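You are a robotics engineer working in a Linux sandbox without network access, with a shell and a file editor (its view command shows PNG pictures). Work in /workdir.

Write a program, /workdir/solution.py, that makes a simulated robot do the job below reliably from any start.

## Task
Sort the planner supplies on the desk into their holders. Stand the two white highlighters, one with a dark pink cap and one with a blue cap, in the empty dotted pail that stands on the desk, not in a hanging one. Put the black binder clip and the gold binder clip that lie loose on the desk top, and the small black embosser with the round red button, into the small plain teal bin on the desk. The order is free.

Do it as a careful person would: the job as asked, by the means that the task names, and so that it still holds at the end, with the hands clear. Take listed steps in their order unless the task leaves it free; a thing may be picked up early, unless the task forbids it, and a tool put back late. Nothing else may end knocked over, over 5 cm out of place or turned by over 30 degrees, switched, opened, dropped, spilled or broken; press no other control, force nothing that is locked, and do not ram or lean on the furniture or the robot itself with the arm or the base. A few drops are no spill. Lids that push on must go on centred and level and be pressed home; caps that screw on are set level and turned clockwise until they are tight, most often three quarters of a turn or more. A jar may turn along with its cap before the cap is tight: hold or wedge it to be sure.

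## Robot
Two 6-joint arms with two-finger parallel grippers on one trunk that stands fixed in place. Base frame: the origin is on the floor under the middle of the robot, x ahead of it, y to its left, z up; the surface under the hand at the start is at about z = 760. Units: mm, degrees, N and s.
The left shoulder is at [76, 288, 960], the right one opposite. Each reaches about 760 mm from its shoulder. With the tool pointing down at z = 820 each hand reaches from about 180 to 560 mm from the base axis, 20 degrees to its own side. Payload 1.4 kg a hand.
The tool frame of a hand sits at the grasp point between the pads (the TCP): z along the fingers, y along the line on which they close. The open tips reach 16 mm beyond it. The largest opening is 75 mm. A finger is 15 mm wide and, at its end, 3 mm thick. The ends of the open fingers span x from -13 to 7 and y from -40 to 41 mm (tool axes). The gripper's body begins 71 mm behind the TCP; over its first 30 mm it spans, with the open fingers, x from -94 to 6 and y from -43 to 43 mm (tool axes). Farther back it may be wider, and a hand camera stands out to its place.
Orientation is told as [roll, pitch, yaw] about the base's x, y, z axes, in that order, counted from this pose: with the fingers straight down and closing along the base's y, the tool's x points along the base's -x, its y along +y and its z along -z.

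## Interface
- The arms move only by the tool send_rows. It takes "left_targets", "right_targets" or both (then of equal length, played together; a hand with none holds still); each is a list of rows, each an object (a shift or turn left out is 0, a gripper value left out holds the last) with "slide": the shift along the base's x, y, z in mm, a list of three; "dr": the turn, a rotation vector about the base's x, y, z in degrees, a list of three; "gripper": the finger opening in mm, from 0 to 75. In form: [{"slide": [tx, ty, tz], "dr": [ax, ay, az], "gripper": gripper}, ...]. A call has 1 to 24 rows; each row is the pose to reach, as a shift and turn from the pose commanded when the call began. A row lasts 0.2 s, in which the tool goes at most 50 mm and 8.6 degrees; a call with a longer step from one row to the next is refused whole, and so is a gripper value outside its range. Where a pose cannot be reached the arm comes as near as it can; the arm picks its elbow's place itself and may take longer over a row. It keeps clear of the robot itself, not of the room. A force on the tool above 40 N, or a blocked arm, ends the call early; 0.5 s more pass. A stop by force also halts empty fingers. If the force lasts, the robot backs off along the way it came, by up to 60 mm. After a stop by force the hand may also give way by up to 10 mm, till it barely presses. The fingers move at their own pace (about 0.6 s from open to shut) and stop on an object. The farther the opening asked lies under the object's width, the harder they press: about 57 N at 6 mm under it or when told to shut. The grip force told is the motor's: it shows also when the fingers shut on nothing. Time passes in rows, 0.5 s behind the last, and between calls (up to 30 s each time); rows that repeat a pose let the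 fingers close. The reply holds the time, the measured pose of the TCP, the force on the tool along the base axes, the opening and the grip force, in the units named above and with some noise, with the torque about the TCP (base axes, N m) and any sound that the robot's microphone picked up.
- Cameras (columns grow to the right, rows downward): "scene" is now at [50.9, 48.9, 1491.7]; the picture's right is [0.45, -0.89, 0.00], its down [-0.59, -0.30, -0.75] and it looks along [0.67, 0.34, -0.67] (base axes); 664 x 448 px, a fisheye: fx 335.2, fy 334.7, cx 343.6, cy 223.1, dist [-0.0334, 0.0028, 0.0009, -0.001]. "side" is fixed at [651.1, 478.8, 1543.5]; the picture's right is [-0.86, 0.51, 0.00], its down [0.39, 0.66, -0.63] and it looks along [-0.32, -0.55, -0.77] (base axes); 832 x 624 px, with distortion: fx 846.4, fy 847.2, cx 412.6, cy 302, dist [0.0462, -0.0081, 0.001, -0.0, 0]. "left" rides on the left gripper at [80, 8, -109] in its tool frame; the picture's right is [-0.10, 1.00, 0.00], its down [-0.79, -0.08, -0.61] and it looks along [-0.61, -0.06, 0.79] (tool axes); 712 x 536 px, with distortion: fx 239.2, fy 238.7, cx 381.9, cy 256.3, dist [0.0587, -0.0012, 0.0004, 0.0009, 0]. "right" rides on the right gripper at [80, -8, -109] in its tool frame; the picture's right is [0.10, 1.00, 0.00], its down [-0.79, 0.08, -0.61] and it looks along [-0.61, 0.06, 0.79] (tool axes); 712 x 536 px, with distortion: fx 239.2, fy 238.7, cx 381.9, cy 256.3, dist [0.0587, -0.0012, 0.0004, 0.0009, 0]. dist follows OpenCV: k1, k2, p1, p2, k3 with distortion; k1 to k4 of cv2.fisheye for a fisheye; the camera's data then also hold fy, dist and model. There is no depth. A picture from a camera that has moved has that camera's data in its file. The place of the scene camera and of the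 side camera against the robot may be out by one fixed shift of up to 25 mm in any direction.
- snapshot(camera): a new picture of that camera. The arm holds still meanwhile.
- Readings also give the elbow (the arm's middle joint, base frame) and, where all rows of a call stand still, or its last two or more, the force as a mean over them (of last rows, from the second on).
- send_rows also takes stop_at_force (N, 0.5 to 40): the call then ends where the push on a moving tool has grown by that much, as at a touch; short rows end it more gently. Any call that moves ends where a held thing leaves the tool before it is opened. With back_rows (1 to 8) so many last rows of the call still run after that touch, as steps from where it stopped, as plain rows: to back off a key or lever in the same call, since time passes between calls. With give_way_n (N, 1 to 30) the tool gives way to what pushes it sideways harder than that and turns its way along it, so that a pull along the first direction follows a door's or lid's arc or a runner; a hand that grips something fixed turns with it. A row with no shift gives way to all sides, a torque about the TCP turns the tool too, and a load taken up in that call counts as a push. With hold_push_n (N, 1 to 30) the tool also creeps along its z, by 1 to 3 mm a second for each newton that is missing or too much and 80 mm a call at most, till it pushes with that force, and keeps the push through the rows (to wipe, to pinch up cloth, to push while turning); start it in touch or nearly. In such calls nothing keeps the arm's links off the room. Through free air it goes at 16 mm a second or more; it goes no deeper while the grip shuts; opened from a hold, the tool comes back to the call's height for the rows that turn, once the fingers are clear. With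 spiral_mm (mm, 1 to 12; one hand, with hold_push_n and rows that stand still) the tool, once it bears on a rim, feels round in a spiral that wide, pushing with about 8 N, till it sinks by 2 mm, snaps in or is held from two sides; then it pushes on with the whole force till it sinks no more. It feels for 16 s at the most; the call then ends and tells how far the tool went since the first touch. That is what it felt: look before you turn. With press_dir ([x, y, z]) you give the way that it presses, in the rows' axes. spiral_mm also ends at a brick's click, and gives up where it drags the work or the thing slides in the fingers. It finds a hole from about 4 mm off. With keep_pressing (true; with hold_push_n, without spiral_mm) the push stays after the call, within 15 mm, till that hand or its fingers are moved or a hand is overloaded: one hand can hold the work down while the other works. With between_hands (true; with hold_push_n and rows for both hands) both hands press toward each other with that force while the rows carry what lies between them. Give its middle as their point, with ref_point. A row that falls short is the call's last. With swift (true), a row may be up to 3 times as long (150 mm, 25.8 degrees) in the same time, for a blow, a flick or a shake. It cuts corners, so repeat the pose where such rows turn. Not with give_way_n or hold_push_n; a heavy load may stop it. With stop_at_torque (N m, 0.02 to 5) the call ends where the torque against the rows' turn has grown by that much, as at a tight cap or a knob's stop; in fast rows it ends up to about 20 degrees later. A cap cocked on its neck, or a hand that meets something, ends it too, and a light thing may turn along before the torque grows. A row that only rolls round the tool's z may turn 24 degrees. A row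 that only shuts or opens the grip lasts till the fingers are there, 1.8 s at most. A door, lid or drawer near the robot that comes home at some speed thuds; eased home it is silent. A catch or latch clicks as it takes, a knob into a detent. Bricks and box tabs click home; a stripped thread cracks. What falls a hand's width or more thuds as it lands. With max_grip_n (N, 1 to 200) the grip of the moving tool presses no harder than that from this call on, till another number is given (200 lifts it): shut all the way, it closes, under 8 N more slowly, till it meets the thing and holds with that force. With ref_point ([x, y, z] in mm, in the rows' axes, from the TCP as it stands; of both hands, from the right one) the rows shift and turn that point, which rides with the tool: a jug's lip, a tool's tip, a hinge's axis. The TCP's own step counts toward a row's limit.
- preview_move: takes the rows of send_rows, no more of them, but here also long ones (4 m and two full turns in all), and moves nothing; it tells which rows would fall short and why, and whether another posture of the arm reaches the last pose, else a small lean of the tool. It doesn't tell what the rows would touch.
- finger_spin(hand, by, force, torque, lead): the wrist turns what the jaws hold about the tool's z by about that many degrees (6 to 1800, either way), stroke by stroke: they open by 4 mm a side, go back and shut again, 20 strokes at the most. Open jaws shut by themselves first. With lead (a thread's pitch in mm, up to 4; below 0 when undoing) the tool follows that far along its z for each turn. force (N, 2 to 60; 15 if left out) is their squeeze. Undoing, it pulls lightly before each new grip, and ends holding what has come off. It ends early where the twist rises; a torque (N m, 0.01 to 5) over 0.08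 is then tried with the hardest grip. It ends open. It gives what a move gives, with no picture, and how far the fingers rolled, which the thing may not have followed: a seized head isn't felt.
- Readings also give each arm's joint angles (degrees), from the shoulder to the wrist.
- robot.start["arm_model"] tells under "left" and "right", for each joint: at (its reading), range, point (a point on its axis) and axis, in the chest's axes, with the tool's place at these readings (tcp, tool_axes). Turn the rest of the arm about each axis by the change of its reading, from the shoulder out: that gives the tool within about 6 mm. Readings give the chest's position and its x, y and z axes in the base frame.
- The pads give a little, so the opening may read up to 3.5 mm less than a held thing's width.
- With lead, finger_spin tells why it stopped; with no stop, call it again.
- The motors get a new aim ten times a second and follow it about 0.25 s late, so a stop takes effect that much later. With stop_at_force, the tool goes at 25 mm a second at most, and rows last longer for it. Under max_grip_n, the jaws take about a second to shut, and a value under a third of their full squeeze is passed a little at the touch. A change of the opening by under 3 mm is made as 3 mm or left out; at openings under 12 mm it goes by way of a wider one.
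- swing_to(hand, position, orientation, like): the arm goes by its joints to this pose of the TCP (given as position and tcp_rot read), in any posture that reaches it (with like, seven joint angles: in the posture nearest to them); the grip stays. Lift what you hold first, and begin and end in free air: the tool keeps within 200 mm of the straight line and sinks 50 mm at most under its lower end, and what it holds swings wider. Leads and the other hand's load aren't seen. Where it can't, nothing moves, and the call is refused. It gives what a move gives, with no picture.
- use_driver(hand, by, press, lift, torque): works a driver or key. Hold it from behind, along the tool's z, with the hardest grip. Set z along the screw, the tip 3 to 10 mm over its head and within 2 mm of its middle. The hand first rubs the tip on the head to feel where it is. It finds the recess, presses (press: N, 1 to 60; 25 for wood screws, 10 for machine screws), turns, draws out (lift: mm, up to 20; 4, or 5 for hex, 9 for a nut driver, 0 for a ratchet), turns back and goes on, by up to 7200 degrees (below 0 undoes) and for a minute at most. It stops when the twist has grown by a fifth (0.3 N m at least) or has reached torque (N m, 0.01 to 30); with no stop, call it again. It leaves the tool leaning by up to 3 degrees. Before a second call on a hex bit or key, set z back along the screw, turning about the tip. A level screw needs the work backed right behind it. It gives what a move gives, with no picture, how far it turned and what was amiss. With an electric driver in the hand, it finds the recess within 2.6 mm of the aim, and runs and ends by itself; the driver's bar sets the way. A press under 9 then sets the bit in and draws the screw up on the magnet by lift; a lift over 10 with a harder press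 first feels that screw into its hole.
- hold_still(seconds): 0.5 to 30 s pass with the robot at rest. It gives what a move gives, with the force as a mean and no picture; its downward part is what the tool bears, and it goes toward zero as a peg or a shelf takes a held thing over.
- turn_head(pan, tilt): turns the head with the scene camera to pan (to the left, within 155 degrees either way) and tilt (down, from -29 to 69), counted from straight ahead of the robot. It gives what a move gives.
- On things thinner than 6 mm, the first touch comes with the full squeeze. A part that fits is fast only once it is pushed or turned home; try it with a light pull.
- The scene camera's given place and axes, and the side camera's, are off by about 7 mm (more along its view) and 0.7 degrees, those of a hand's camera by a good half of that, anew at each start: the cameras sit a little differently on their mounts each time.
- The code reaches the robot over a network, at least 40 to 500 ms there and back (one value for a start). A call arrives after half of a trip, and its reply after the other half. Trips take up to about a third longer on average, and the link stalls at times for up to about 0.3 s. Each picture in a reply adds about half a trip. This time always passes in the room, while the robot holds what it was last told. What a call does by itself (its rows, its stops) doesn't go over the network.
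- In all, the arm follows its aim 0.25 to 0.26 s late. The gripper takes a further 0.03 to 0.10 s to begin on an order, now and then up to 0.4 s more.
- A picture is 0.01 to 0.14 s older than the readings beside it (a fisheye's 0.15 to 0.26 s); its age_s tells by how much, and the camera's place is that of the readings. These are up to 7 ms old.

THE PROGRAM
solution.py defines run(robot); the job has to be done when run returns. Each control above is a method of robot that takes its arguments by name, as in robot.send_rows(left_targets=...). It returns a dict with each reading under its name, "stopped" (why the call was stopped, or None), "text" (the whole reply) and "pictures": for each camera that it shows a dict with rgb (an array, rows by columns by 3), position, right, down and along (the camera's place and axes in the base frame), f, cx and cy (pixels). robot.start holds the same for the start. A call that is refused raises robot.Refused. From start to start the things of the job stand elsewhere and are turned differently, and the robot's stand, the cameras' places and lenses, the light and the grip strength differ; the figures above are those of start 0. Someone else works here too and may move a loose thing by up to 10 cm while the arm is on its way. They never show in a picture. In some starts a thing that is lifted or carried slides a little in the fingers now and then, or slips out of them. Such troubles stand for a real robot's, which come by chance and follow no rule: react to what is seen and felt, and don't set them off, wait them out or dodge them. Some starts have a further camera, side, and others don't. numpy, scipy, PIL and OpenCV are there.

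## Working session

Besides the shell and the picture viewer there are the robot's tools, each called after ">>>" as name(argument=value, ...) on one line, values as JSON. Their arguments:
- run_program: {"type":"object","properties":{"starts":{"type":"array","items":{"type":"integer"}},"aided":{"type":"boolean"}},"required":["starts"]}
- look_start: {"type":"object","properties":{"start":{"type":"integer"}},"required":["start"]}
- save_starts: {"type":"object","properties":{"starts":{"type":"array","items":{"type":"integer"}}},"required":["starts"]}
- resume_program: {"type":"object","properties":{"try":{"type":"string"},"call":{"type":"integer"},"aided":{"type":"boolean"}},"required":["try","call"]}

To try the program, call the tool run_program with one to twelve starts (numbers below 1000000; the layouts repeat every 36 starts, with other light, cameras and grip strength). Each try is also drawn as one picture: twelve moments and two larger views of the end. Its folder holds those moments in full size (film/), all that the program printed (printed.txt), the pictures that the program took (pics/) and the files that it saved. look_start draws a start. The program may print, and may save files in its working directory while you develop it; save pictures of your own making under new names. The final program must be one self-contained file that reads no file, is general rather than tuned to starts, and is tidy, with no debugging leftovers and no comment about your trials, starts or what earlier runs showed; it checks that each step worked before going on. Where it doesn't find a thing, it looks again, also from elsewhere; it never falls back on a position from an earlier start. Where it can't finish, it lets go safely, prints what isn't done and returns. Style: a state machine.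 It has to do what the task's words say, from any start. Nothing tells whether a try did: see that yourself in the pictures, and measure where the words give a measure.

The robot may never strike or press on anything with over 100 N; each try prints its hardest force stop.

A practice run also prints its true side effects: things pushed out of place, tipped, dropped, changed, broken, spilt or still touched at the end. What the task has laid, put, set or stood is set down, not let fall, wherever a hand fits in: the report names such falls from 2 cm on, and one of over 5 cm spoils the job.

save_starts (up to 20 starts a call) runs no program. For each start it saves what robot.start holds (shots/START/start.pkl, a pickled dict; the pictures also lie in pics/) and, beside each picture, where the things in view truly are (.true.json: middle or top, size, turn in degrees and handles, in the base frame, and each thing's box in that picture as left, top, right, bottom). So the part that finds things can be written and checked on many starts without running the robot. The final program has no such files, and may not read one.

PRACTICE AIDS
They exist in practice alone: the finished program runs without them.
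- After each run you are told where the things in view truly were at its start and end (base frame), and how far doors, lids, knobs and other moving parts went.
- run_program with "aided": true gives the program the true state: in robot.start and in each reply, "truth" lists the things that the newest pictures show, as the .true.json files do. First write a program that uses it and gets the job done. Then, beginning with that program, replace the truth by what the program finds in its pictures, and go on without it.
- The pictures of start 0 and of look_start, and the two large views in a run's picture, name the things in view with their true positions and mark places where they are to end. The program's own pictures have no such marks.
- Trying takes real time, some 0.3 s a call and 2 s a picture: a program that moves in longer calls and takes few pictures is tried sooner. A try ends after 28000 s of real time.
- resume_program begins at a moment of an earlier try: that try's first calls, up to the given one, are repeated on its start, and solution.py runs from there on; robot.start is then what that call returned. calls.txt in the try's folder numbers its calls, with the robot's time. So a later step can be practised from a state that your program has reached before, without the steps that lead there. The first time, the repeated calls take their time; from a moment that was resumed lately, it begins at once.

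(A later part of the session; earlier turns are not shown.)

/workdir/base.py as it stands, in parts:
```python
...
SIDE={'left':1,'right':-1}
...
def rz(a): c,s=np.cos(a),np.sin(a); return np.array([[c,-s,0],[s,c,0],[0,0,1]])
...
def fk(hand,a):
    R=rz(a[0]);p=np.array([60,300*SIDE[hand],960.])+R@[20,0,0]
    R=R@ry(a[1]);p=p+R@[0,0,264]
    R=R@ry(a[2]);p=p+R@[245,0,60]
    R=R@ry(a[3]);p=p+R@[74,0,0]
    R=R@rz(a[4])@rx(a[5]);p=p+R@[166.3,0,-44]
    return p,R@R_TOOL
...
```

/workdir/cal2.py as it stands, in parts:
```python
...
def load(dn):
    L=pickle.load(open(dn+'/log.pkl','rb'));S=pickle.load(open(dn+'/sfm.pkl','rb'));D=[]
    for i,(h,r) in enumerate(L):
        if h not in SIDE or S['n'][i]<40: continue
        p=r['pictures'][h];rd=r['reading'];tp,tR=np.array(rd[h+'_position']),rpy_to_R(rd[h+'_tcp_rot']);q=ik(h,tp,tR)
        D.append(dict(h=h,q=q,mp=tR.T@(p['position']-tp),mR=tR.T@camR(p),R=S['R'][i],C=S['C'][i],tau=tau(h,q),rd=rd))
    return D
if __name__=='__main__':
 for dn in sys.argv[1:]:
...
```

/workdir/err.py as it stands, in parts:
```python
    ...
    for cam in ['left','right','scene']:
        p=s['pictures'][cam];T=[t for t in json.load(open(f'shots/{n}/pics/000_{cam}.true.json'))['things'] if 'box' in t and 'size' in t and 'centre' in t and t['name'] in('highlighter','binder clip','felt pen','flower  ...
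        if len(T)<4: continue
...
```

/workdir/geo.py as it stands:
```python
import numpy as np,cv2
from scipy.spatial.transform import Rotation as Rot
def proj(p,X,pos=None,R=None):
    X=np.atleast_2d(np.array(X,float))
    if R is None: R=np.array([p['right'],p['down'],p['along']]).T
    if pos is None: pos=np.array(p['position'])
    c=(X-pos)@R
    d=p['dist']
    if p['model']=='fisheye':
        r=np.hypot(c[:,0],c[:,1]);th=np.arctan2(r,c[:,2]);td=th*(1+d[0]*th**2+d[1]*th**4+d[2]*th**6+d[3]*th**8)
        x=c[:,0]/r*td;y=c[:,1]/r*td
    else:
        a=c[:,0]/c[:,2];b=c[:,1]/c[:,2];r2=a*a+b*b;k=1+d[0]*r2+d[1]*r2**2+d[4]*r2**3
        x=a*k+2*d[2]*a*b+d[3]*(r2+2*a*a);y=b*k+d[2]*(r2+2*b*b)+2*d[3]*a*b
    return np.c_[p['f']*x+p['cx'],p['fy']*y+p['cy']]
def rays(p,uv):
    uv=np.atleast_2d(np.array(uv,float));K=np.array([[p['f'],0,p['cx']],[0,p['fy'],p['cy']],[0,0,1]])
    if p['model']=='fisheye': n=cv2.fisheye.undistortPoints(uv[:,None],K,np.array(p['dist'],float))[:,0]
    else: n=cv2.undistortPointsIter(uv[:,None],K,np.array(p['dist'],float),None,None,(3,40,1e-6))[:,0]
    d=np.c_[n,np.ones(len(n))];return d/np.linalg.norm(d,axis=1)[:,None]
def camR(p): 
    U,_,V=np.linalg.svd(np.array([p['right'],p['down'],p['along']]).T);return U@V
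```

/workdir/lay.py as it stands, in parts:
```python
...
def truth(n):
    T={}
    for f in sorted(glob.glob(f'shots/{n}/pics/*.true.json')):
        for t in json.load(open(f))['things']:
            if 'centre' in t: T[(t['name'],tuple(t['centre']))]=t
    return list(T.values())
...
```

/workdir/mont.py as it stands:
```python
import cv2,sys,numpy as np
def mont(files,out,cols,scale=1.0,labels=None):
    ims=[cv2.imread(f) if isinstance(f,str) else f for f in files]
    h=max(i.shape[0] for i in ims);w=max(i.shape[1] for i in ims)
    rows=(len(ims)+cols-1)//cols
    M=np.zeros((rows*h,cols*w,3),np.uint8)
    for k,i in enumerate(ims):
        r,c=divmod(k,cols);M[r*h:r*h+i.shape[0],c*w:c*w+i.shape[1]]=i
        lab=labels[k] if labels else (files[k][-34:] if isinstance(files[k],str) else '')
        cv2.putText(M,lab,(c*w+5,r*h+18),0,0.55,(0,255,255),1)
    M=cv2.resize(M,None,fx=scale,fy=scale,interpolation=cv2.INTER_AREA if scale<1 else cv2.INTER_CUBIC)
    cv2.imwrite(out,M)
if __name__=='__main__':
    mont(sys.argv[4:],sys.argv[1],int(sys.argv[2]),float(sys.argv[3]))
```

View /workdir/v/a.png

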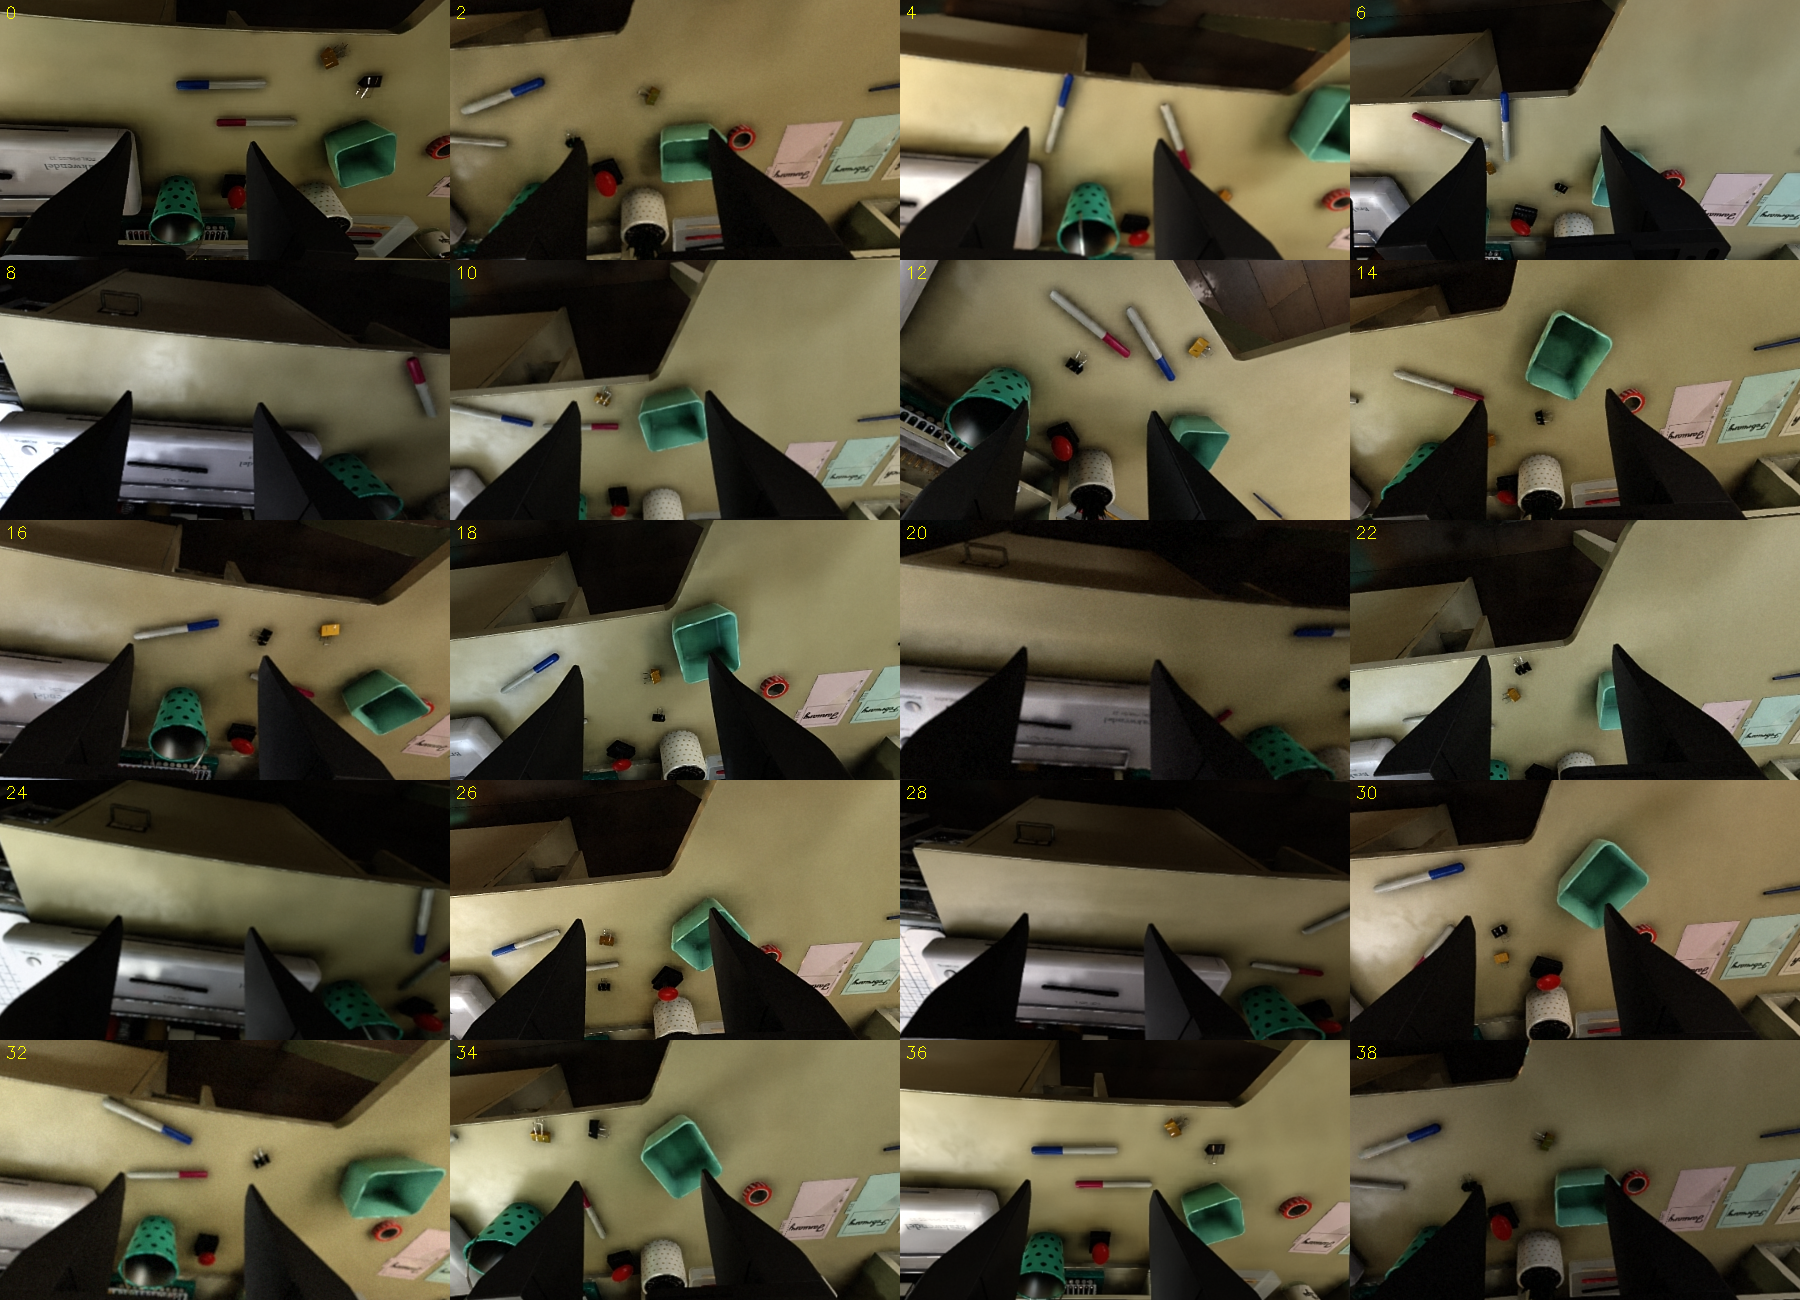

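```bash
cd /workdir && cat > shape1.py <<'E'
import pickle,sys
from base import *
from geo import *
import cal2,lay
from scipy.optimize import least_squares
from scipy.ndimage import gaussian_filter1d
np.set_printoptions(precision=2,suppress=True,linewidth=200)
rv=cal2.rv
def ring(a,b,r,z,n=32):
    t=(np.arange(n)+.5)*2*np.pi/n;c,s=np.cos(t),np.sin(t)
    return np.c_[np.sign(c)*(a-r)+r*c,np.sign(s)*(b-r)+r*s,np.full(n,z)]
def rod(L):
    return np.vstack([ring(r,r,r,x,16)[:,[2,0,1]] for x,r in L])+[0,0,6.5]
def ell(c,a): 
    return np.vstack([ring(np.cos(t),np.cos(t),np.cos(t),np.sin(t)) for t in np.linspace(-1.5,1.5,15)])*a+c
S0=dict(capx=-21,capr=6.5,cape=4,barr=6,bare=5,bx=3,bz=806,ba=23,bb=18,bc=10,ea=27,eb=22,ez=18,ra=50,rb=42.5,rr=10,rz=60,fa=42,fb=35,fr=8,pr=46.5,pz=110,pf=33,sr=45,sf=42,sz=85,cy0=0,cy1=15,cz=11,cy2=4,cw=12.5)
def parts(name,s):
    if name=='pen': return [(rod([(-67.5,s['cape']),(-63,s['capr']),(s['capx'],s['capr'])]),'cap'),(rod([(s['capx'],s['barr']),(40,s['barr']),(67.5,s['bare'])]),'white')]
    if name=='flower embosser': return [(ell([s['bx'],0,s['bz']-760],[s['ba'],s['bb'],s['bc']]),'red'),(np.vstack([ring(s['ea'],s['eb'],3,z) for z in(0,s['ez'])]),'dark')]
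    if name=='mini bin': return [(np.vstack([ring(s['ra'],s['rb'],s['rr'],s['rz']),ring(s['fa'],s['fb'],s['fr'],0)]),'teal')]
    if name=='dotted pail': return [(np.vstack([ring(*[s['pr']]*3,s['pz']),ring(*[s['pf']]*3,0)]),'teal')]
    if name=='artificial succulent': return [(np.vstack([ring(*[s['sr']]*3,s['sz']),ring(*[s['sf']]*3,0)]),'white')]
    if name=='clip': return [(np.array([[x,y,z] for x in(-s['cw'],s['cw']) for y,z in((s['cy0'],0),(s['cy1'],0),(s['cy1'],1),(s['cy2'],s['cz']))]),'clip')]
W={'teal':[-1,1,0],'red':[1,-1,0],'blue':[-1,0,1],'white':[-.5,-.5,1],'gold':[1,0,-1],'dark':[-.33,-.33,-.33]}
GM=np.full((536,712),255,np.uint8);cv2.fillPoly(GM,[np.array([[300,210],[335,210],[335,325],[430,325],[430,205],[470,210],[605,340],[605,400],[550,470],[510,536],[270,536],[240,450],[180,380],[185,330]])],0)
def samp(im,q): q=q.astype(np.float32);return cv2.remap(im,q[...,0],q[...,1],cv2.INTER_LINEAR)
def place(t,P): return P@rz(np.radians(t[2])).T+[t[0],t[1],760]
def setup(dn):
    D=cal2.load(dn);sag=np.array([0,.05,.13,.25,.8,.5])
    def res(v):
        o=[]
        for d in D:
            w=v[7:19] if d['h']=='left' else v[19:]
            p,R=fk(d['h'],d['q']+np.radians(w[:6]+sag*d['tau']))
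            c=p+R@(d['mp']+w[6:9]);R=R@rv(w[9:12])@d['mR']
            G=rv(v[:3]);o.append(np.r_[(1+v[6]/100)*G@(d['C']-[300,0,1000])+[300,0,1000]+v[3:6]-c,5*Rot.from_matrix(G@d['R']@R.T).as_rotvec(degrees=True)])
        return np.r_[np.ravel(o),v[7:]/np.tile([2]*6+[4]*3+[.4]*3,2)]
    v=least_squares(res,np.zeros(31)).x
    L=pickle.load(open(dn+'/log.pkl','rb'));S=pickle.load(open(dn+'/sfm.pkl','rb'));V=[]
    for i,(h,r) in enumerate(L):
        if h in SIDE and S['n'][i]>=60:
            p=r['pictures'][h];im=p['rgb'].astype(np.float32);hsv=cv2.cvtColor(im,cv2.COLOR_RGB2HSV)
            m=(hsv[...,0]>35)&(hsv[...,0]<80)&(hsv[...,1]>.12)&(hsv[...,1]<.5)&(hsv[...,2]>70)
            V.append(dict(p=p,R0=S['R'][i],C0=S['C'][i],wb=im/np.median(im[m],0),h=h))
    T=[t for t in lay.truth(int(dn.split('start')[1])) if t['name'] in('highlighter','binder clip','flower embosser','mini bin','dotted pail','artificial succulent')]
    G=dict(V=V,g=v[:7],T=T,X=S['X'][S['pn']>=4],dn=dn,res=res,v=v)
    for t in T:
        t['pose']=np.r_[t['centre'][:2],t['yaw']];t['kind']={'highlighter':'pen','binder clip':'clip'}.get(t['name'],t['name'])
        if t['kind'] in('pen','clip'):
            c=np.median([samp(w['wb'],proj(w['p'],place(t['pose'],parts(t['kind'],S0)[0][0]).mean(0),*cam(w,G['g']))[None])[0,0] for w in V],0)
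            t['col']=('red' if c[0]>c[2] else 'blue') if t['kind']=='pen' else ('gold' if c[0]>1.6*c[2] else 'dark')
    return G
def cam(w,v):
    G=rv(v[:3]);return (1+v[6]/100)*(w['C0']-[300,0,1000])@G.T+[300,0,1000]+v[3:6],G@w['R0']
def edges(G,s,win):
    E=[]
    for w in G['V']:
        C,R=cam(w,G['g'])
        for ti,t in enumerate(G['T']):
            for k,(P,col) in enumerate(parts(t['kind'],s)):
                if col in('cap','clip'): col=t['col']
                X=place(t['pose'],P);c=(X-C)@R
                if (c[:,2]<.45*np.linalg.norm(c,axis=1)).any(): continue
                q=proj(w['p'],X,C,R);h=cv2.convexHull(q.astype(np.float32),returnPoints=False)[:,0];h2=np.roll(h,-1)
                d=q[h2]-q[h];l=np.linalg.norm(d,axis=1);cl=np.r_[0,np.cumsum(l)];a=(np.arange(32)+.5)/32*cl[-1];e=np.searchsorted(cl,a)-1;f=((a-cl[e])/l[e])[:,None]
                n=np.c_[d[e,1],-d[e,0]]/l[e,None];Q=proj(w['p'],X[h[e]]*(1-f)+X[h2[e]]*f,C,R)
                ts=np.arange(-win-1,win+1.01,.25);pts=Q[:,None]+ts[None,:,None]*n[:,None]
                g=-gaussian_filter1d(samp(w['wb'],pts)@W[col],3,axis=1,order=1)*4;b=g.argmax(1)
                ok=(samp(GM,pts).min(1)==255)&(b>3)&(b<len(ts)-4)&(g.max(1)>.04)
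                if ok.sum()>5: E.append((w,ti,k,h[e][ok],h2[e][ok],f[ok],(Q+ts[b][:,None]*n)[ok],n[ok]))
    return E
if __name__=='__main__':
    Gs=[setup(f'runs/005_start{n}') for n in(4,11,16)];s=dict(S0);keys=list(s);s0=np.array(list(S0.values()),float)
    for win in(6,3,2):
        Es=[edges(G,s,win) for G in Gs]
        def res(v,split=False):
            s=dict(zip(keys,v[21:]));o=[];lab=[]
            for i,(G,E) in enumerate(zip(Gs,Es)):
                Ps=[[place(t['pose'],P) for P,_ in parts(t['kind'],s)] for t in G['T']];cs={id(w):cam(w,v[7*i:7*i+7]) for w in G['V']}
                for w,ti,k,a,b,f,Q,n in E:
                    X=Ps[ti][k];o.append(((proj(w['p'],X[a]*(1-f)+X[b]*f,*cs[id(w)])-Q)*n).sum(1));lab+=[G['T'][ti]['kind']+str(k)+G['T'][ti].get('col','')]*len(f)
            if split: return np.concatenate(o),np.array(lab)
            return np.r_[np.concatenate(o),(v[21:]-s0)/5]
        r=least_squares(res,np.r_[np.concatenate([G['g'] for G in Gs]),list(s.values())],loss='cauchy',f_scale=win/4,max_nfev=12)
        for i,G in enumerate(Gs): G['g']=r.x[7*i:7*i+7];print(G['g']-G['v'][:7])
        s=dict(zip(keys,r.x[21:].round(1).tolist()))
    print(s);o,lab=res(r.x,True);print({str(l):round(float(np.median(abs(o[lab==l]))),2) for l in set(lab)})
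    for G in Gs:
        for w in G['V']: w['C'],w['R']=cam(w,G['g']);del w['wb']
        G['X']=cam({'C0':G['X'],'R0':np.eye(3)},G['g'])[0]
        f=G.pop('res');r=least_squares(lambda x:f(np.r_[G['g'],x]),G['v'][7:]);G['cal']=r.x.reshape(2,12);print(G['cal'].round(2).tolist(),r.fun[:-24].reshape(-1,6).std(0))
    pickle.dump((Gs,s),open('shape1.pkl','wb'))
E
time python3 shape1.py
```

```text
[ 1.08  0.37  0.95 15.79 -5.57 -1.42 -1.68]
[ -0.88  -1.67  -0.11  -4.62  -2.15 -11.42  -1.96]
[-0.29 -1.51  0.41 -9.58  2.94  2.17 -0.81]
[ 0.75 -0.28  0.69 17.33 -2.27 -1.8  -1.55]
[ -0.21  -1.99  -0.07  -5.77  -7.09 -13.47  -2.75]
[ -0.23  -1.53   0.42 -10.     3.26   3.26  -0.88]
[ 0.32 -0.75  0.4  16.91  1.17 -1.9  -1.11]
[  0.32  -2.07  -0.04  -5.44 -10.14 -14.75  -3.24]
[-0.14 -1.36  0.4  -9.38  3.26  3.81 -0.95]
{'capx': -20.8, 'capr': 5.8, 'cape': 1.0, 'barr': 5.6, 'bare': 4.6, 'bx': 4.8, 'bz': 803.4, 'ba': 23.7, 'bb': 16.1, 'bc': 13.6, 'ea': 26.2, 'eb': 21.2, 'ez': 17.9, 'ra': 49.4, 'rb': 42.5, 'rr': 13.0, 'rz': 57.2, 'fa': 35.6, 'fb': 32.7, 'fr': -2.7, 'pr': 50.2, 'pz': 106.7, 'pf': 35.7, 'sr': 45.8, 'sf': 44.2, 'sz': 84.7, 'cy0': 0.1, 'cy1': 13.8, 'cz': 15.3, 'cy2': 2.1, 'cw': 12.0}
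{'dotted pail0': 0.47, 'clip0gold': 0.6, 'flower embosser1': 0.34, 'artificial succulent0': 0.43, 'mini bin0': 0.37, 'clip0dark': 0.74, 'flower embosser0': 0.77, 'pen0blue': 0.58, 'pen0red': 0.34, 'pen1blue': 0.69, 'pen1red': 0.57}
[[1.99, 2.62, -3.47, 4.51, -1.89, -0.68, 2.74, -2.55, -0.24, -0.25, 0.16, 0.04], [-1.8, 2.18, -3.16, 3.9, 1.41, -2.35, -5.88, -0.04, 5.2, -0.13, 0.15, -0.09]] [1.11 2.06 2.25 0.75 1.3  1.05]
[[-1.52, -1.64, 2.85, -3.35, 5.42, 1.61, 1.23, -4.08, 6.53, -0.45, -0.47, 0.18], [1.49, -4.89, 8.23, -9.53, 0.3, 5.85, 3.31, -2.04, -1.49, -0.13, 0.04, 0.25]] [3.26 2.61 2.71 2.32 1.73 1.4 ]
[[-1.05, -2.09, 2.28, -3.69, 0.78, -0.28, 2.77, -2.6, -2.03, -0.08, -0.49, 0.06], [1.28, -2.01, 2.13, -2.63, -0.97, -1.64, -7.19, -1.76, 2.31, 0.51, -0.08, -0.01]] [1.49 1.14 1.78 1.42 1.27 1.12]
real	1m53.750s
user	1m47.598s
sys	0m1.278s
```

```bash
cd /workdir && cat > ov1.py <<'E'
from shape1 import *
from mont import mont
Gs,s=pickle.load(open('shape1.pkl','rb'))
def ov(G,w,k=2):
    im=cv2.resize(((w['p']['rgb'][:330,:,::-1]/255)**.7*255).astype(np.uint8),None,fx=k,fy=k,interpolation=cv2.INTER_CUBIC)
    for t in G['T']:
        for P,_ in parts(t['kind'],s):
            X=place(t['pose'],P)
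            if (((X-w['C'])@w['R'])[:,2]<60).any(): continue
            q=proj(w['p'],X,w['C'],w['R']);cv2.polylines(im,[cv2.convexHull((((q+.5)*k-.5)*16).astype(np.int32))],True,(255,0,255),1,cv2.LINE_AA,4)
    return im
if __name__=='__main__': mont([ov(Gs[a],Gs[a]['V'][b]) for a,b in((1,3),(1,20),(0,10),(2,18))],'v/a.png',2,.68)
E
python3 ov1.py
```

```text
(no output)
```

View /workdir/v/a.png

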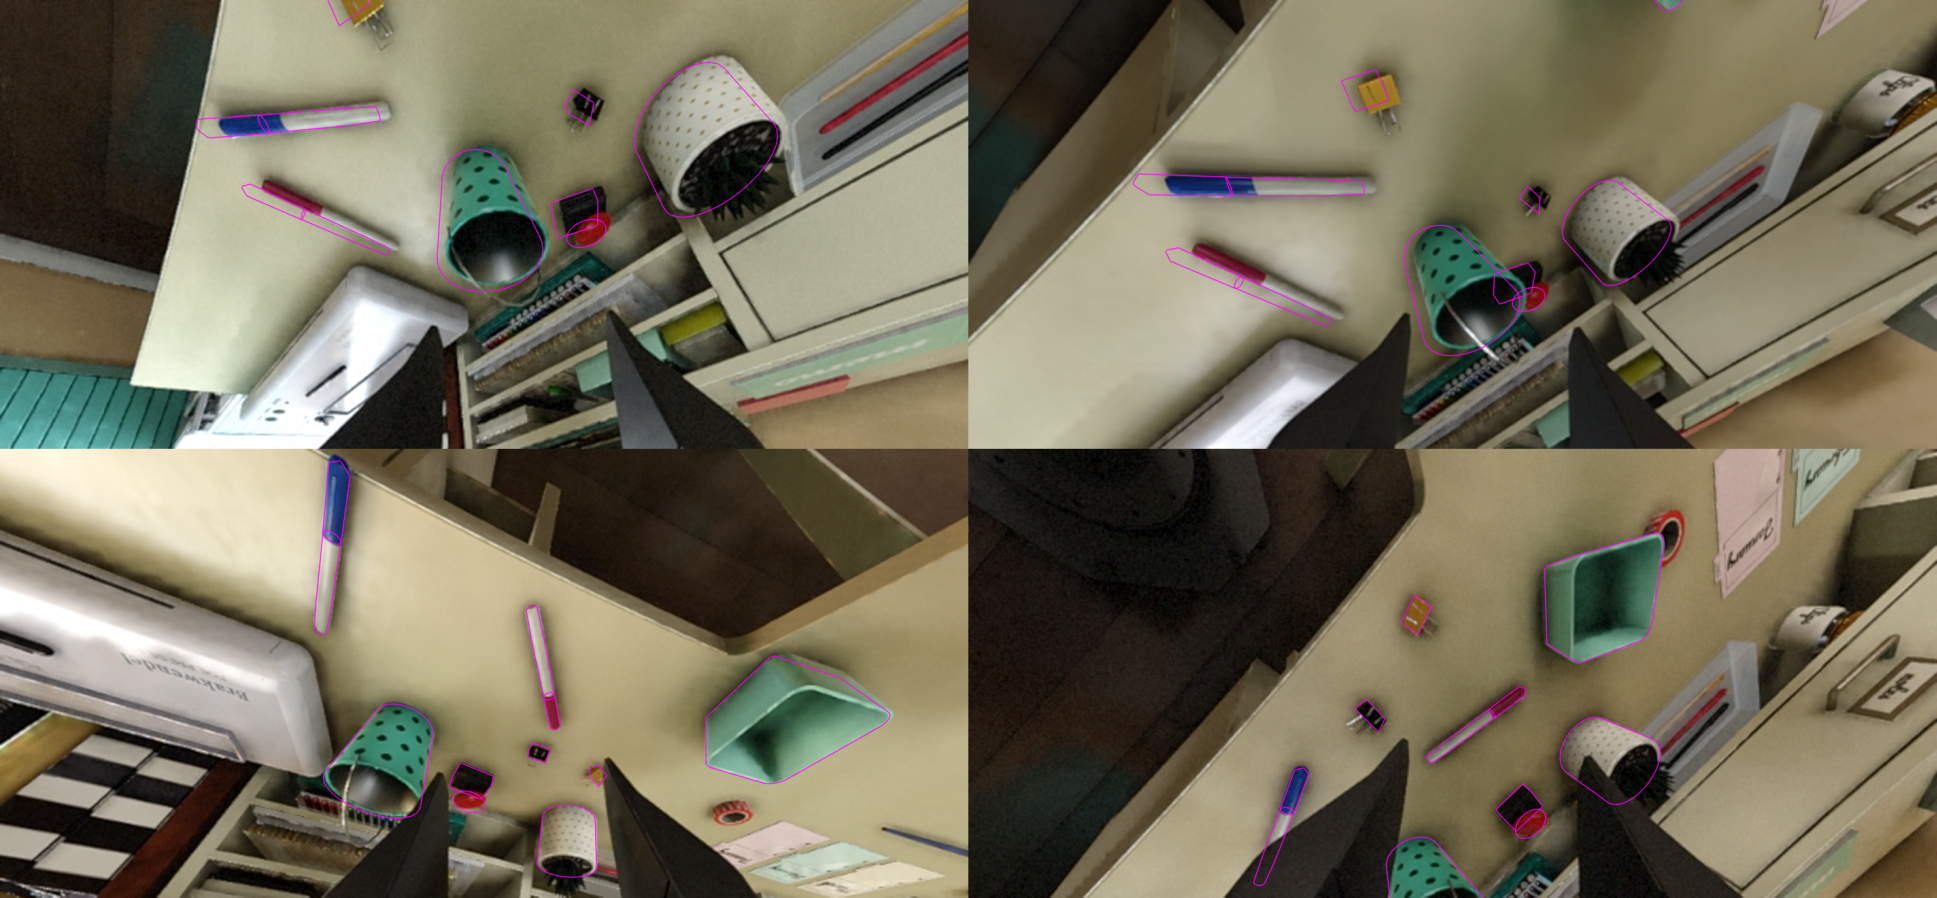

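```bash
cd /workdir && python3 - <<'E'
s=open('shape1.py').read()
s=s.replace("""    for win in(6,3,2):""","""    for G in Gs:
        O=[]
        for w in G['V']:
            wb=w['wb'];C,R=cam(w,G['g'])
            for t in G['T']:
                if t['kind'] not in('pen','clip','flower embosser'): continue
                X=place(t['pose'],parts(t['kind'],S0)[0][0]);X=(X.min(0)+X.max(0))/2
                if ((X-C)@R)[2]<100: continue
                q=proj(w['p'],X,C,R)[0]
                for col,m in (('red',(wb[...,0]>2.2*wb[...,1])&(wb[...,0]>.2)),('blue',(wb[...,2]>2.5*wb[...,0])&(wb[...,2]>.3)),('gold',(wb[...,1]>2*wb[...,2])&(wb[...,1]>.3)),('dark',wb.mean(2)<.25)):
                    if (col in('gold','dark'))!=(t['kind']=='clip'): continue
                    n,_,st,c=cv2.connectedComponentsWithStats(m.astype(np.uint8));c=c[(st[:,4]>50)&(st[:,4]<1500)]
                    if len(c) and np.linalg.norm(c-q,axis=1).min()<25: O.append((w,X,c[np.linalg.norm(c-q,axis=1).argmin()]));t.setdefault('cols',[]).append(col)
        for t in G['T']:
            if 'col' in t: t['col']=max(set(t['cols']),key=t['cols'].count)
        G['g']=least_squares(lambda v:np.concatenate([proj(w['p'],X,*cam(w,v))[0]-q for w,X,q in O]),G['g'],loss='soft_l1').x;print(G['g']-G['v'][:7])
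    for win in(4,2.5,2):""").replace("r.fun[:-24].reshape(-1,6).std(0))","r.fun[:-24].reshape(-1,6).std(0)/[1,1,1,5,5,5])")
open('shape1.py','w').write(s)
E
python3 shape1.py; cat > cal3.py <<'E'
from shape1 import *
Gs,s=pickle.load(open('shape1.pkl','rb'));sag=np.array([0,.05,.13,.25,.8,.5])
for G in Gs:
  for h in SIDE:
    D=[d for d in cal2.load(G['dn']) if d['h']==h]
    for d in D: d['C'],d['R']=cam({'C0':d['C'],'R0':d['R']},G['g'])
    for bs in(1e-3,20):
        def res(w):
            o=[]
            for d in D:
                p,R=fk(h,d['q']+np.radians(w[:6]+sag*d['tau']));c=p+R@(d['mp']+w[6:9])+w[12:];R=R@rv(w[9:12])@d['mR']
                o.append(np.r_[d['C']-c,5*Rot.from_matrix(d['R']@R.T).as_rotvec(degrees=True)])
            return np.r_[np.ravel(o),w/np.array([3]*6+[4]*3+[.4]*3+[bs]*3)]
        r=least_squares(res,np.zeros(15));w=r.x
        e=np.array([fk(h,d['q']+np.radians(w[:6]+sag*d['tau']))[0]+w[12:]-fk(h,d['q'])[0] for d in D])
        print(G['dn'][-7:],h[0],w.round(1),'rms',np.sqrt((r.fun[:-15].reshape(-1,2,3)**2).mean((0,2)))/[1,5],'tcp err',e.mean(0).round(1),e.std(0).round(1))
E
python3 cal3.py
```

```text
[-0.89 -1.41  0.2  14.57  6.84 -2.68 -0.92]
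[ -0.54  -1.23  -0.81 -11.73 -11.45  -5.59  -0.51]
[ -0.9   -2.34   0.37 -13.3    7.04   2.76  -1.01]
[-0.22 -1.05  0.24 16.35  3.96 -3.01 -0.97]
[ -0.62  -0.83  -1.28  -9.12 -11.08  -6.82  -0.53]
[-0.31 -1.38  0.41 -9.4   3.91  3.04 -0.93]
[-0.08 -0.98  0.24 16.62  3.48 -2.57 -0.92]
[ -0.55  -0.72  -1.33  -8.67 -11.32  -6.43  -0.54]
[-0.24 -1.24  0.4  -8.86  3.76  3.71 -0.95]
[-0.06 -0.99  0.24 16.6   3.41 -2.49 -0.92]
[ -0.53  -0.71  -1.33  -8.59 -11.42  -6.26  -0.54]
[-0.24 -1.17  0.38 -8.65  3.91  4.12 -0.97]
{'capx': -20.5, 'capr': 6.0, 'cape': 1.7, 'barr': 5.6, 'bare': 4.4, 'bx': 4.4, 'bz': 802.0, 'ba': 20.3, 'bb': 19.5, 'bc': 8.7, 'ea': 26.5, 'eb': 21.7, 'ez': 16.4, 'ra': 49.9, 'rb': 42.6, 'rr': 12.3, 'rz': 55.8, 'fa': 43.0, 'fb': 35.3, 'fr': 9.7, 'pr': 50.0, 'pz': 106.1, 'pf': 36.0, 'sr': 45.7, 'sf': 44.6, 'sz': 83.7, 'cy0': 0.7, 'cy1': 13.7, 'cz': 14.3, 'cy2': 1.7, 'cw': 12.3}
{'pen0blue': 0.57, 'flower embosser0': 0.87, 'mini bin0': 0.27, 'artificial succulent0': 0.29, 'pen1blue': 0.59, 'pen1red': 0.64, 'flower embosser1': 0.24, 'clip0gold': 0.49, 'pen0red': 0.45, 'dotted pail0': 0.28, 'clip0dark': 0.52}
[[2.24, 2.04, -2.51, 3.78, -2.07, -0.34, 3.06, -1.87, -0.39, -0.11, 0.14, 0.03], [-1.36, 2.35, -3.55, 4.1, 0.86, -1.97, -5.77, 0.08, 5.49, -0.08, 0.16, -0.06]] [1.15 1.93 2.06 0.16 0.25 0.21]
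[[-1.37, -0.63, -0.26, -0.81, 3.79, 2.4, 3.1, -1.34, 4.57, -0.18, -0.28, 0.14], [1.19, -4.26, 5.2, -5.62, 0.07, 6.72, 5.63, -2.54, -4.72, -0.09, 0.1, 0.33]] [1.8  1.42 2.49 0.25 0.27 0.21]
[[-0.88, -2.01, 2.13, -3.57, 0.57, -0.18, 2.43, -2.35, -1.86, -0.04, -0.46, 0.06], [1.29, -1.61, 1.48, -2.18, -0.95, -1.61, -7.26, -1.8, 2.6, 0.52, -0.08, -0.01]] [1.43 1.11 1.64 0.25 0.25 0.21]
_start4 l [ 2.2  2.1 -2.5  3.8 -2.1 -0.4  3.1 -1.8 -0.3 -0.1  0.1  0.   0.   0.   0. ] rms [1.37 0.24] tcp err [-0.4 11.8 -9. ] [2.1 1.8 3.7]
_start4 l [ 1.2  0.3 -1.   4.  -2.  -1.3  5.6 -2.3 -3.5 -0.4  0.   0.  13.4  1.3 -6.1] rms [0.81 0.16] tcp err [  2.5  11.4 -11.5] [2.3 2.5 3.2]
_start4 r [-1.4  2.4 -3.6  4.1  0.9 -2.  -5.7  0.2  5.6 -0.1  0.2 -0.   0.   0.   0. ] rms [2.13 0.19] tcp err [ 0.2 -9.3 -6.8] [1.6 1.7 4.3]
_start4 r [ -0.6  -0.9  -1.2   5.    0.7  -1.3  -5.7  -0.5   0.7  -0.    0.2  -0.   16.6   5.6 -12.7] rms [0.82 0.16] tcp err [  1.9  -7.9 -11.2] [2.2 2.9 2.9]
start11 l [-1.4 -0.6 -0.3 -0.8  3.8  2.5  3.1 -1.5  4.6 -0.2 -0.3  0.1 -0.  -0.  -0. ] rms [1.08 0.22] tcp err [ 1.5  1.5 -0.3] [1.5 1.4 3.1]
start11 l [-0.7 -0.6 -2.1  0.9  3.7  3.   2.3 -0.5  3.6 -0.1 -0.3  0.1 -2.6 -4.6 -8.7] rms [0.85 0.19] tcp err [ 1.1  0.8 -1.5] [1.3 1.3 3. ]
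start11 r [ 1.2 -4.3  5.2 -5.7  0.1  6.9  5.6 -2.8 -4.9 -0.1  0.1  0.2 -0.  -0.  -0. ] rms [2.61 0.26] tcp err [-6.8  8.  -0.1] [3.3 2.7 4.1]
start11 r [  0.1  -0.5  -2.7  -1.5   0.5   5.9   5.4  -3.   -1.6  -0.1   0.1   0.2 -17.6  -3.  -11.2] rms [0.84 0.16] tcp err [-8.7  7.1  2.4] [3.8 3.  2.9]
start16 l [-0.9 -2.   2.2 -3.6  0.6 -0.2  2.4 -2.4 -1.9 -0.  -0.5  0.1 -0.  -0.  -0. ] rms [1.44 0.22] tcp err [-1.2 -5.  -1.4] [1.5 1.3 1.4]
start16 l [ -0.1  -0.3  -0.8  -2.4   0.5   0.5  -0.3  -1.9   0.7   0.1  -0.4   0.1 -12.2   0.2  -1.8] rms [0.95 0.17] tcp err [-4.4 -4.6  0.1] [1.5 2.  1.2]
start16 r [ 1.3 -1.6  1.5 -2.2 -1.  -1.6 -7.3 -1.7  2.5  0.5 -0.1  0.  -0.   0.  -0. ] rms [1.45 0.26] tcp err [-4.5  3.8 -2.1] [1.8 1.2 1.2]
start16 r [-0.2 -0.7 -1.1 -0.4 -0.5 -3.  -7.6 -2.   1.   0.4 -0.1 -0.  -8.   7.1 -8.2] rms [0.82 0.14] tcp err [-4.7  4.6 -3.7] [1.3 1.  0.9]
```

```bash
cd /workdir && cat > ov2.py <<'E'
from ov1 import *
def crops(kind,rad,N):
    out=[]
    for G in Gs:
        for t in G['T']:
            if t['kind']!=kind: continue
            for w in G['V']:
                X=np.r_[t['centre'][:2],{'flower embosser':788}.get(kind,t['centre'][2])];d=((X-w['C'])@w['R'])[2]
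                q=proj(w['p'],X,w['C'],w['R'])[0];r=rad*239/max(d,1)
                if d<50 or q[0]<r or q[0]>712-r or q[1]<r*.8 or GM[max(0,int(q[1]-r*.6)):int(q[1]+r*.7),int(q[0]-r*.6):int(q[0]+r*.6)].min(initial=255)==0 or q[1]>500: continue
                k=150/r;A=np.array([[k,0,150-k*q[0]],[0,k,150-k*q[1]]])
                im=cv2.warpAffine(((w['p']['rgb'][:,:,::-1]/255)**.6*255).astype(np.uint8),A,(300,300),flags=cv2.INTER_CUBIC)
                for P,_ in parts(kind,s):
                    u=proj(w['p'],place(t['pose'],P),w['C'],w['R'])*k+A[:,2];cv2.polylines(im,[cv2.convexHull((u*16).astype(np.int32))],True,(255,0,255),1,cv2.LINE_AA,4)
                out.append((d,im))
    out.sort(key=lambda x:x[0]);return [o[1] for o in out[:2*N:2]]
if __name__=='__main__': mont(crops('flower embosser',50,12)+crops('clip',28,6)+crops('mini bin',85,6),'v/a.png',6)
E
python3 ov2.py
```

```text
(no output)
```

View /workdir/v/a.png

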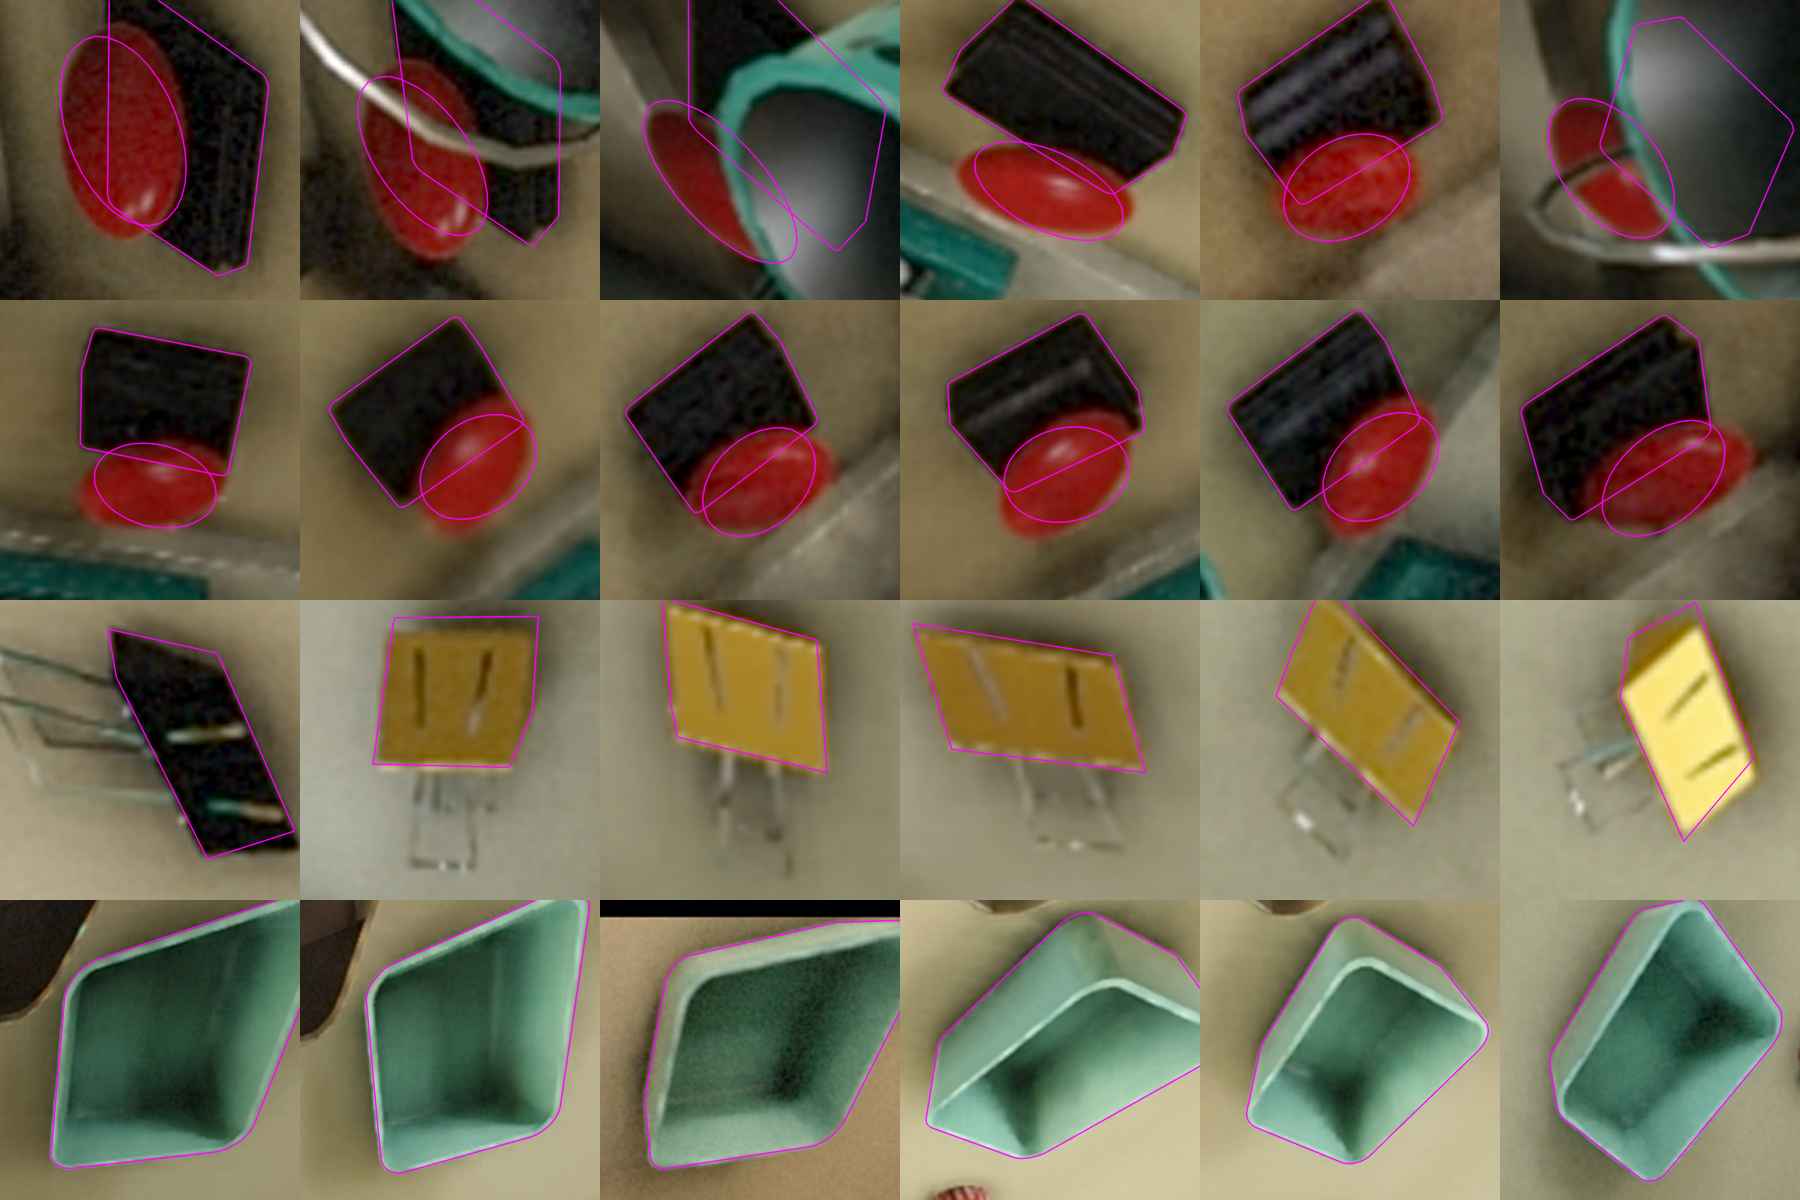

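```bash
cd /workdir && python3 - <<'E'
s=open('shape1.py').read()
s=s.replace("def ell(c,a): ","def ell(c,a,y): ").replace("15)])*a+c","15)])*a@rz(y/10).T+c").replace("S0=dict(","S0=dict(by=0,byaw=3,fz=0,").replace("[s['bx'],0,s['bz']-760],[s['ba'],s['bb'],s['bc']])","[s['bx'],s['by'],s['bz']-760],[s['ba'],s['bb'],s['bc']],s['byaw'])").replace("s['fr'],0)","s['fr'],s['fz'])").replace("bz=806,ba=23,bb=18,bc=10","bz=801,ba=23,bb=16,bc=14").replace("(4,2.5,2)","(5,4,2.5,2)")
open('shape1.py','w').write(s)
E
python3 shape1.py | grep '{'; python3 cal3.py | awk 'NR%2==0'; python3 -c "
from ov2 import *
mont(crops('flower embosser',50,12)[3:9]+crops('dotted pail',110,12),'v/a.png',6)"
```

```text
{'by': -0.3, 'byaw': 6.6, 'fz': 2.4, 'capx': -20.5, 'capr': 6.0, 'cape': 1.9, 'barr': 5.6, 'bare': 4.4, 'bx': 4.2, 'bz': 801.7, 'ba': 21.8, 'bb': 17.9, 'bc': 10.2, 'ea': 26.5, 'eb': 21.7, 'ez': 16.3, 'ra': 49.9, 'rb': 42.6, 'rr': 12.2, 'rz': 56.3, 'fa': 43.7, 'fb': 36.2, 'fr': 12.0, 'pr': 50.0, 'pz': 106.1, 'pf': 36.1, 'sr': 45.7, 'sf': 44.6, 'sz': 83.8, 'cy0': 1.0, 'cy1': 13.7, 'cz': 14.4, 'cy2': 1.7, 'cw': 12.3}
{'flower embosser0': 0.86, 'pen1red': 0.63, 'mini bin0': 0.25, 'artificial succulent0': 0.32, 'clip0dark': 0.51, 'pen0red': 0.43, 'pen1blue': 0.58, 'pen0blue': 0.57, 'dotted pail0': 0.26, 'clip0gold': 0.5, 'flower embosser1': 0.25}
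_start4 l [ 1.2  0.3 -1.   4.1 -2.  -1.3  5.6 -2.3 -3.5 -0.4  0.1  0.  13.7  1.1 -5.4] rms [0.81 0.15] tcp err [  2.8  11.3 -11.1] [2.3 2.5 3.3]
_start4 r [ -0.6  -0.9  -1.2   5.    0.7  -1.3  -5.7  -0.5   0.8  -0.    0.2  -0.   17.1   5.3 -12.3] rms [0.8  0.15] tcp err [  2.2  -8.  -10.9] [2.2 2.9 2.9]
start11 l [-0.7 -0.5 -2.1  0.9  3.7  3.1  2.3 -0.5  3.6 -0.1 -0.3  0.1 -2.4 -5.  -7.8] rms [0.85 0.19] tcp err [ 1.3  0.6 -1.1] [1.3 1.3 3. ]
start11 r [  0.1  -0.5  -2.6  -1.5   0.6   5.9   5.4  -3.   -1.5  -0.1   0.1   0.2 -17.   -3.5 -10.9] rms [0.81 0.16] tcp err [-8.5  6.8  2.7] [3.8 3.  2.9]
start16 l [ -0.   -0.2  -0.8  -2.4   0.5   0.6  -0.2  -1.9   0.7   0.1  -0.4   0.1 -12.1  -0.   -1.1] rms [0.96 0.16] tcp err [-4.3 -4.8  0.4] [1.5 2.  1.2]
start16 r [-0.2 -0.8 -1.1 -0.4 -0.4 -2.9 -7.5 -2.   1.1  0.4 -0.1 -0.  -7.7  6.7 -7.9] rms [0.79 0.13] tcp err [-4.5  4.4 -3.4] [1.3 1.  0.9]
```

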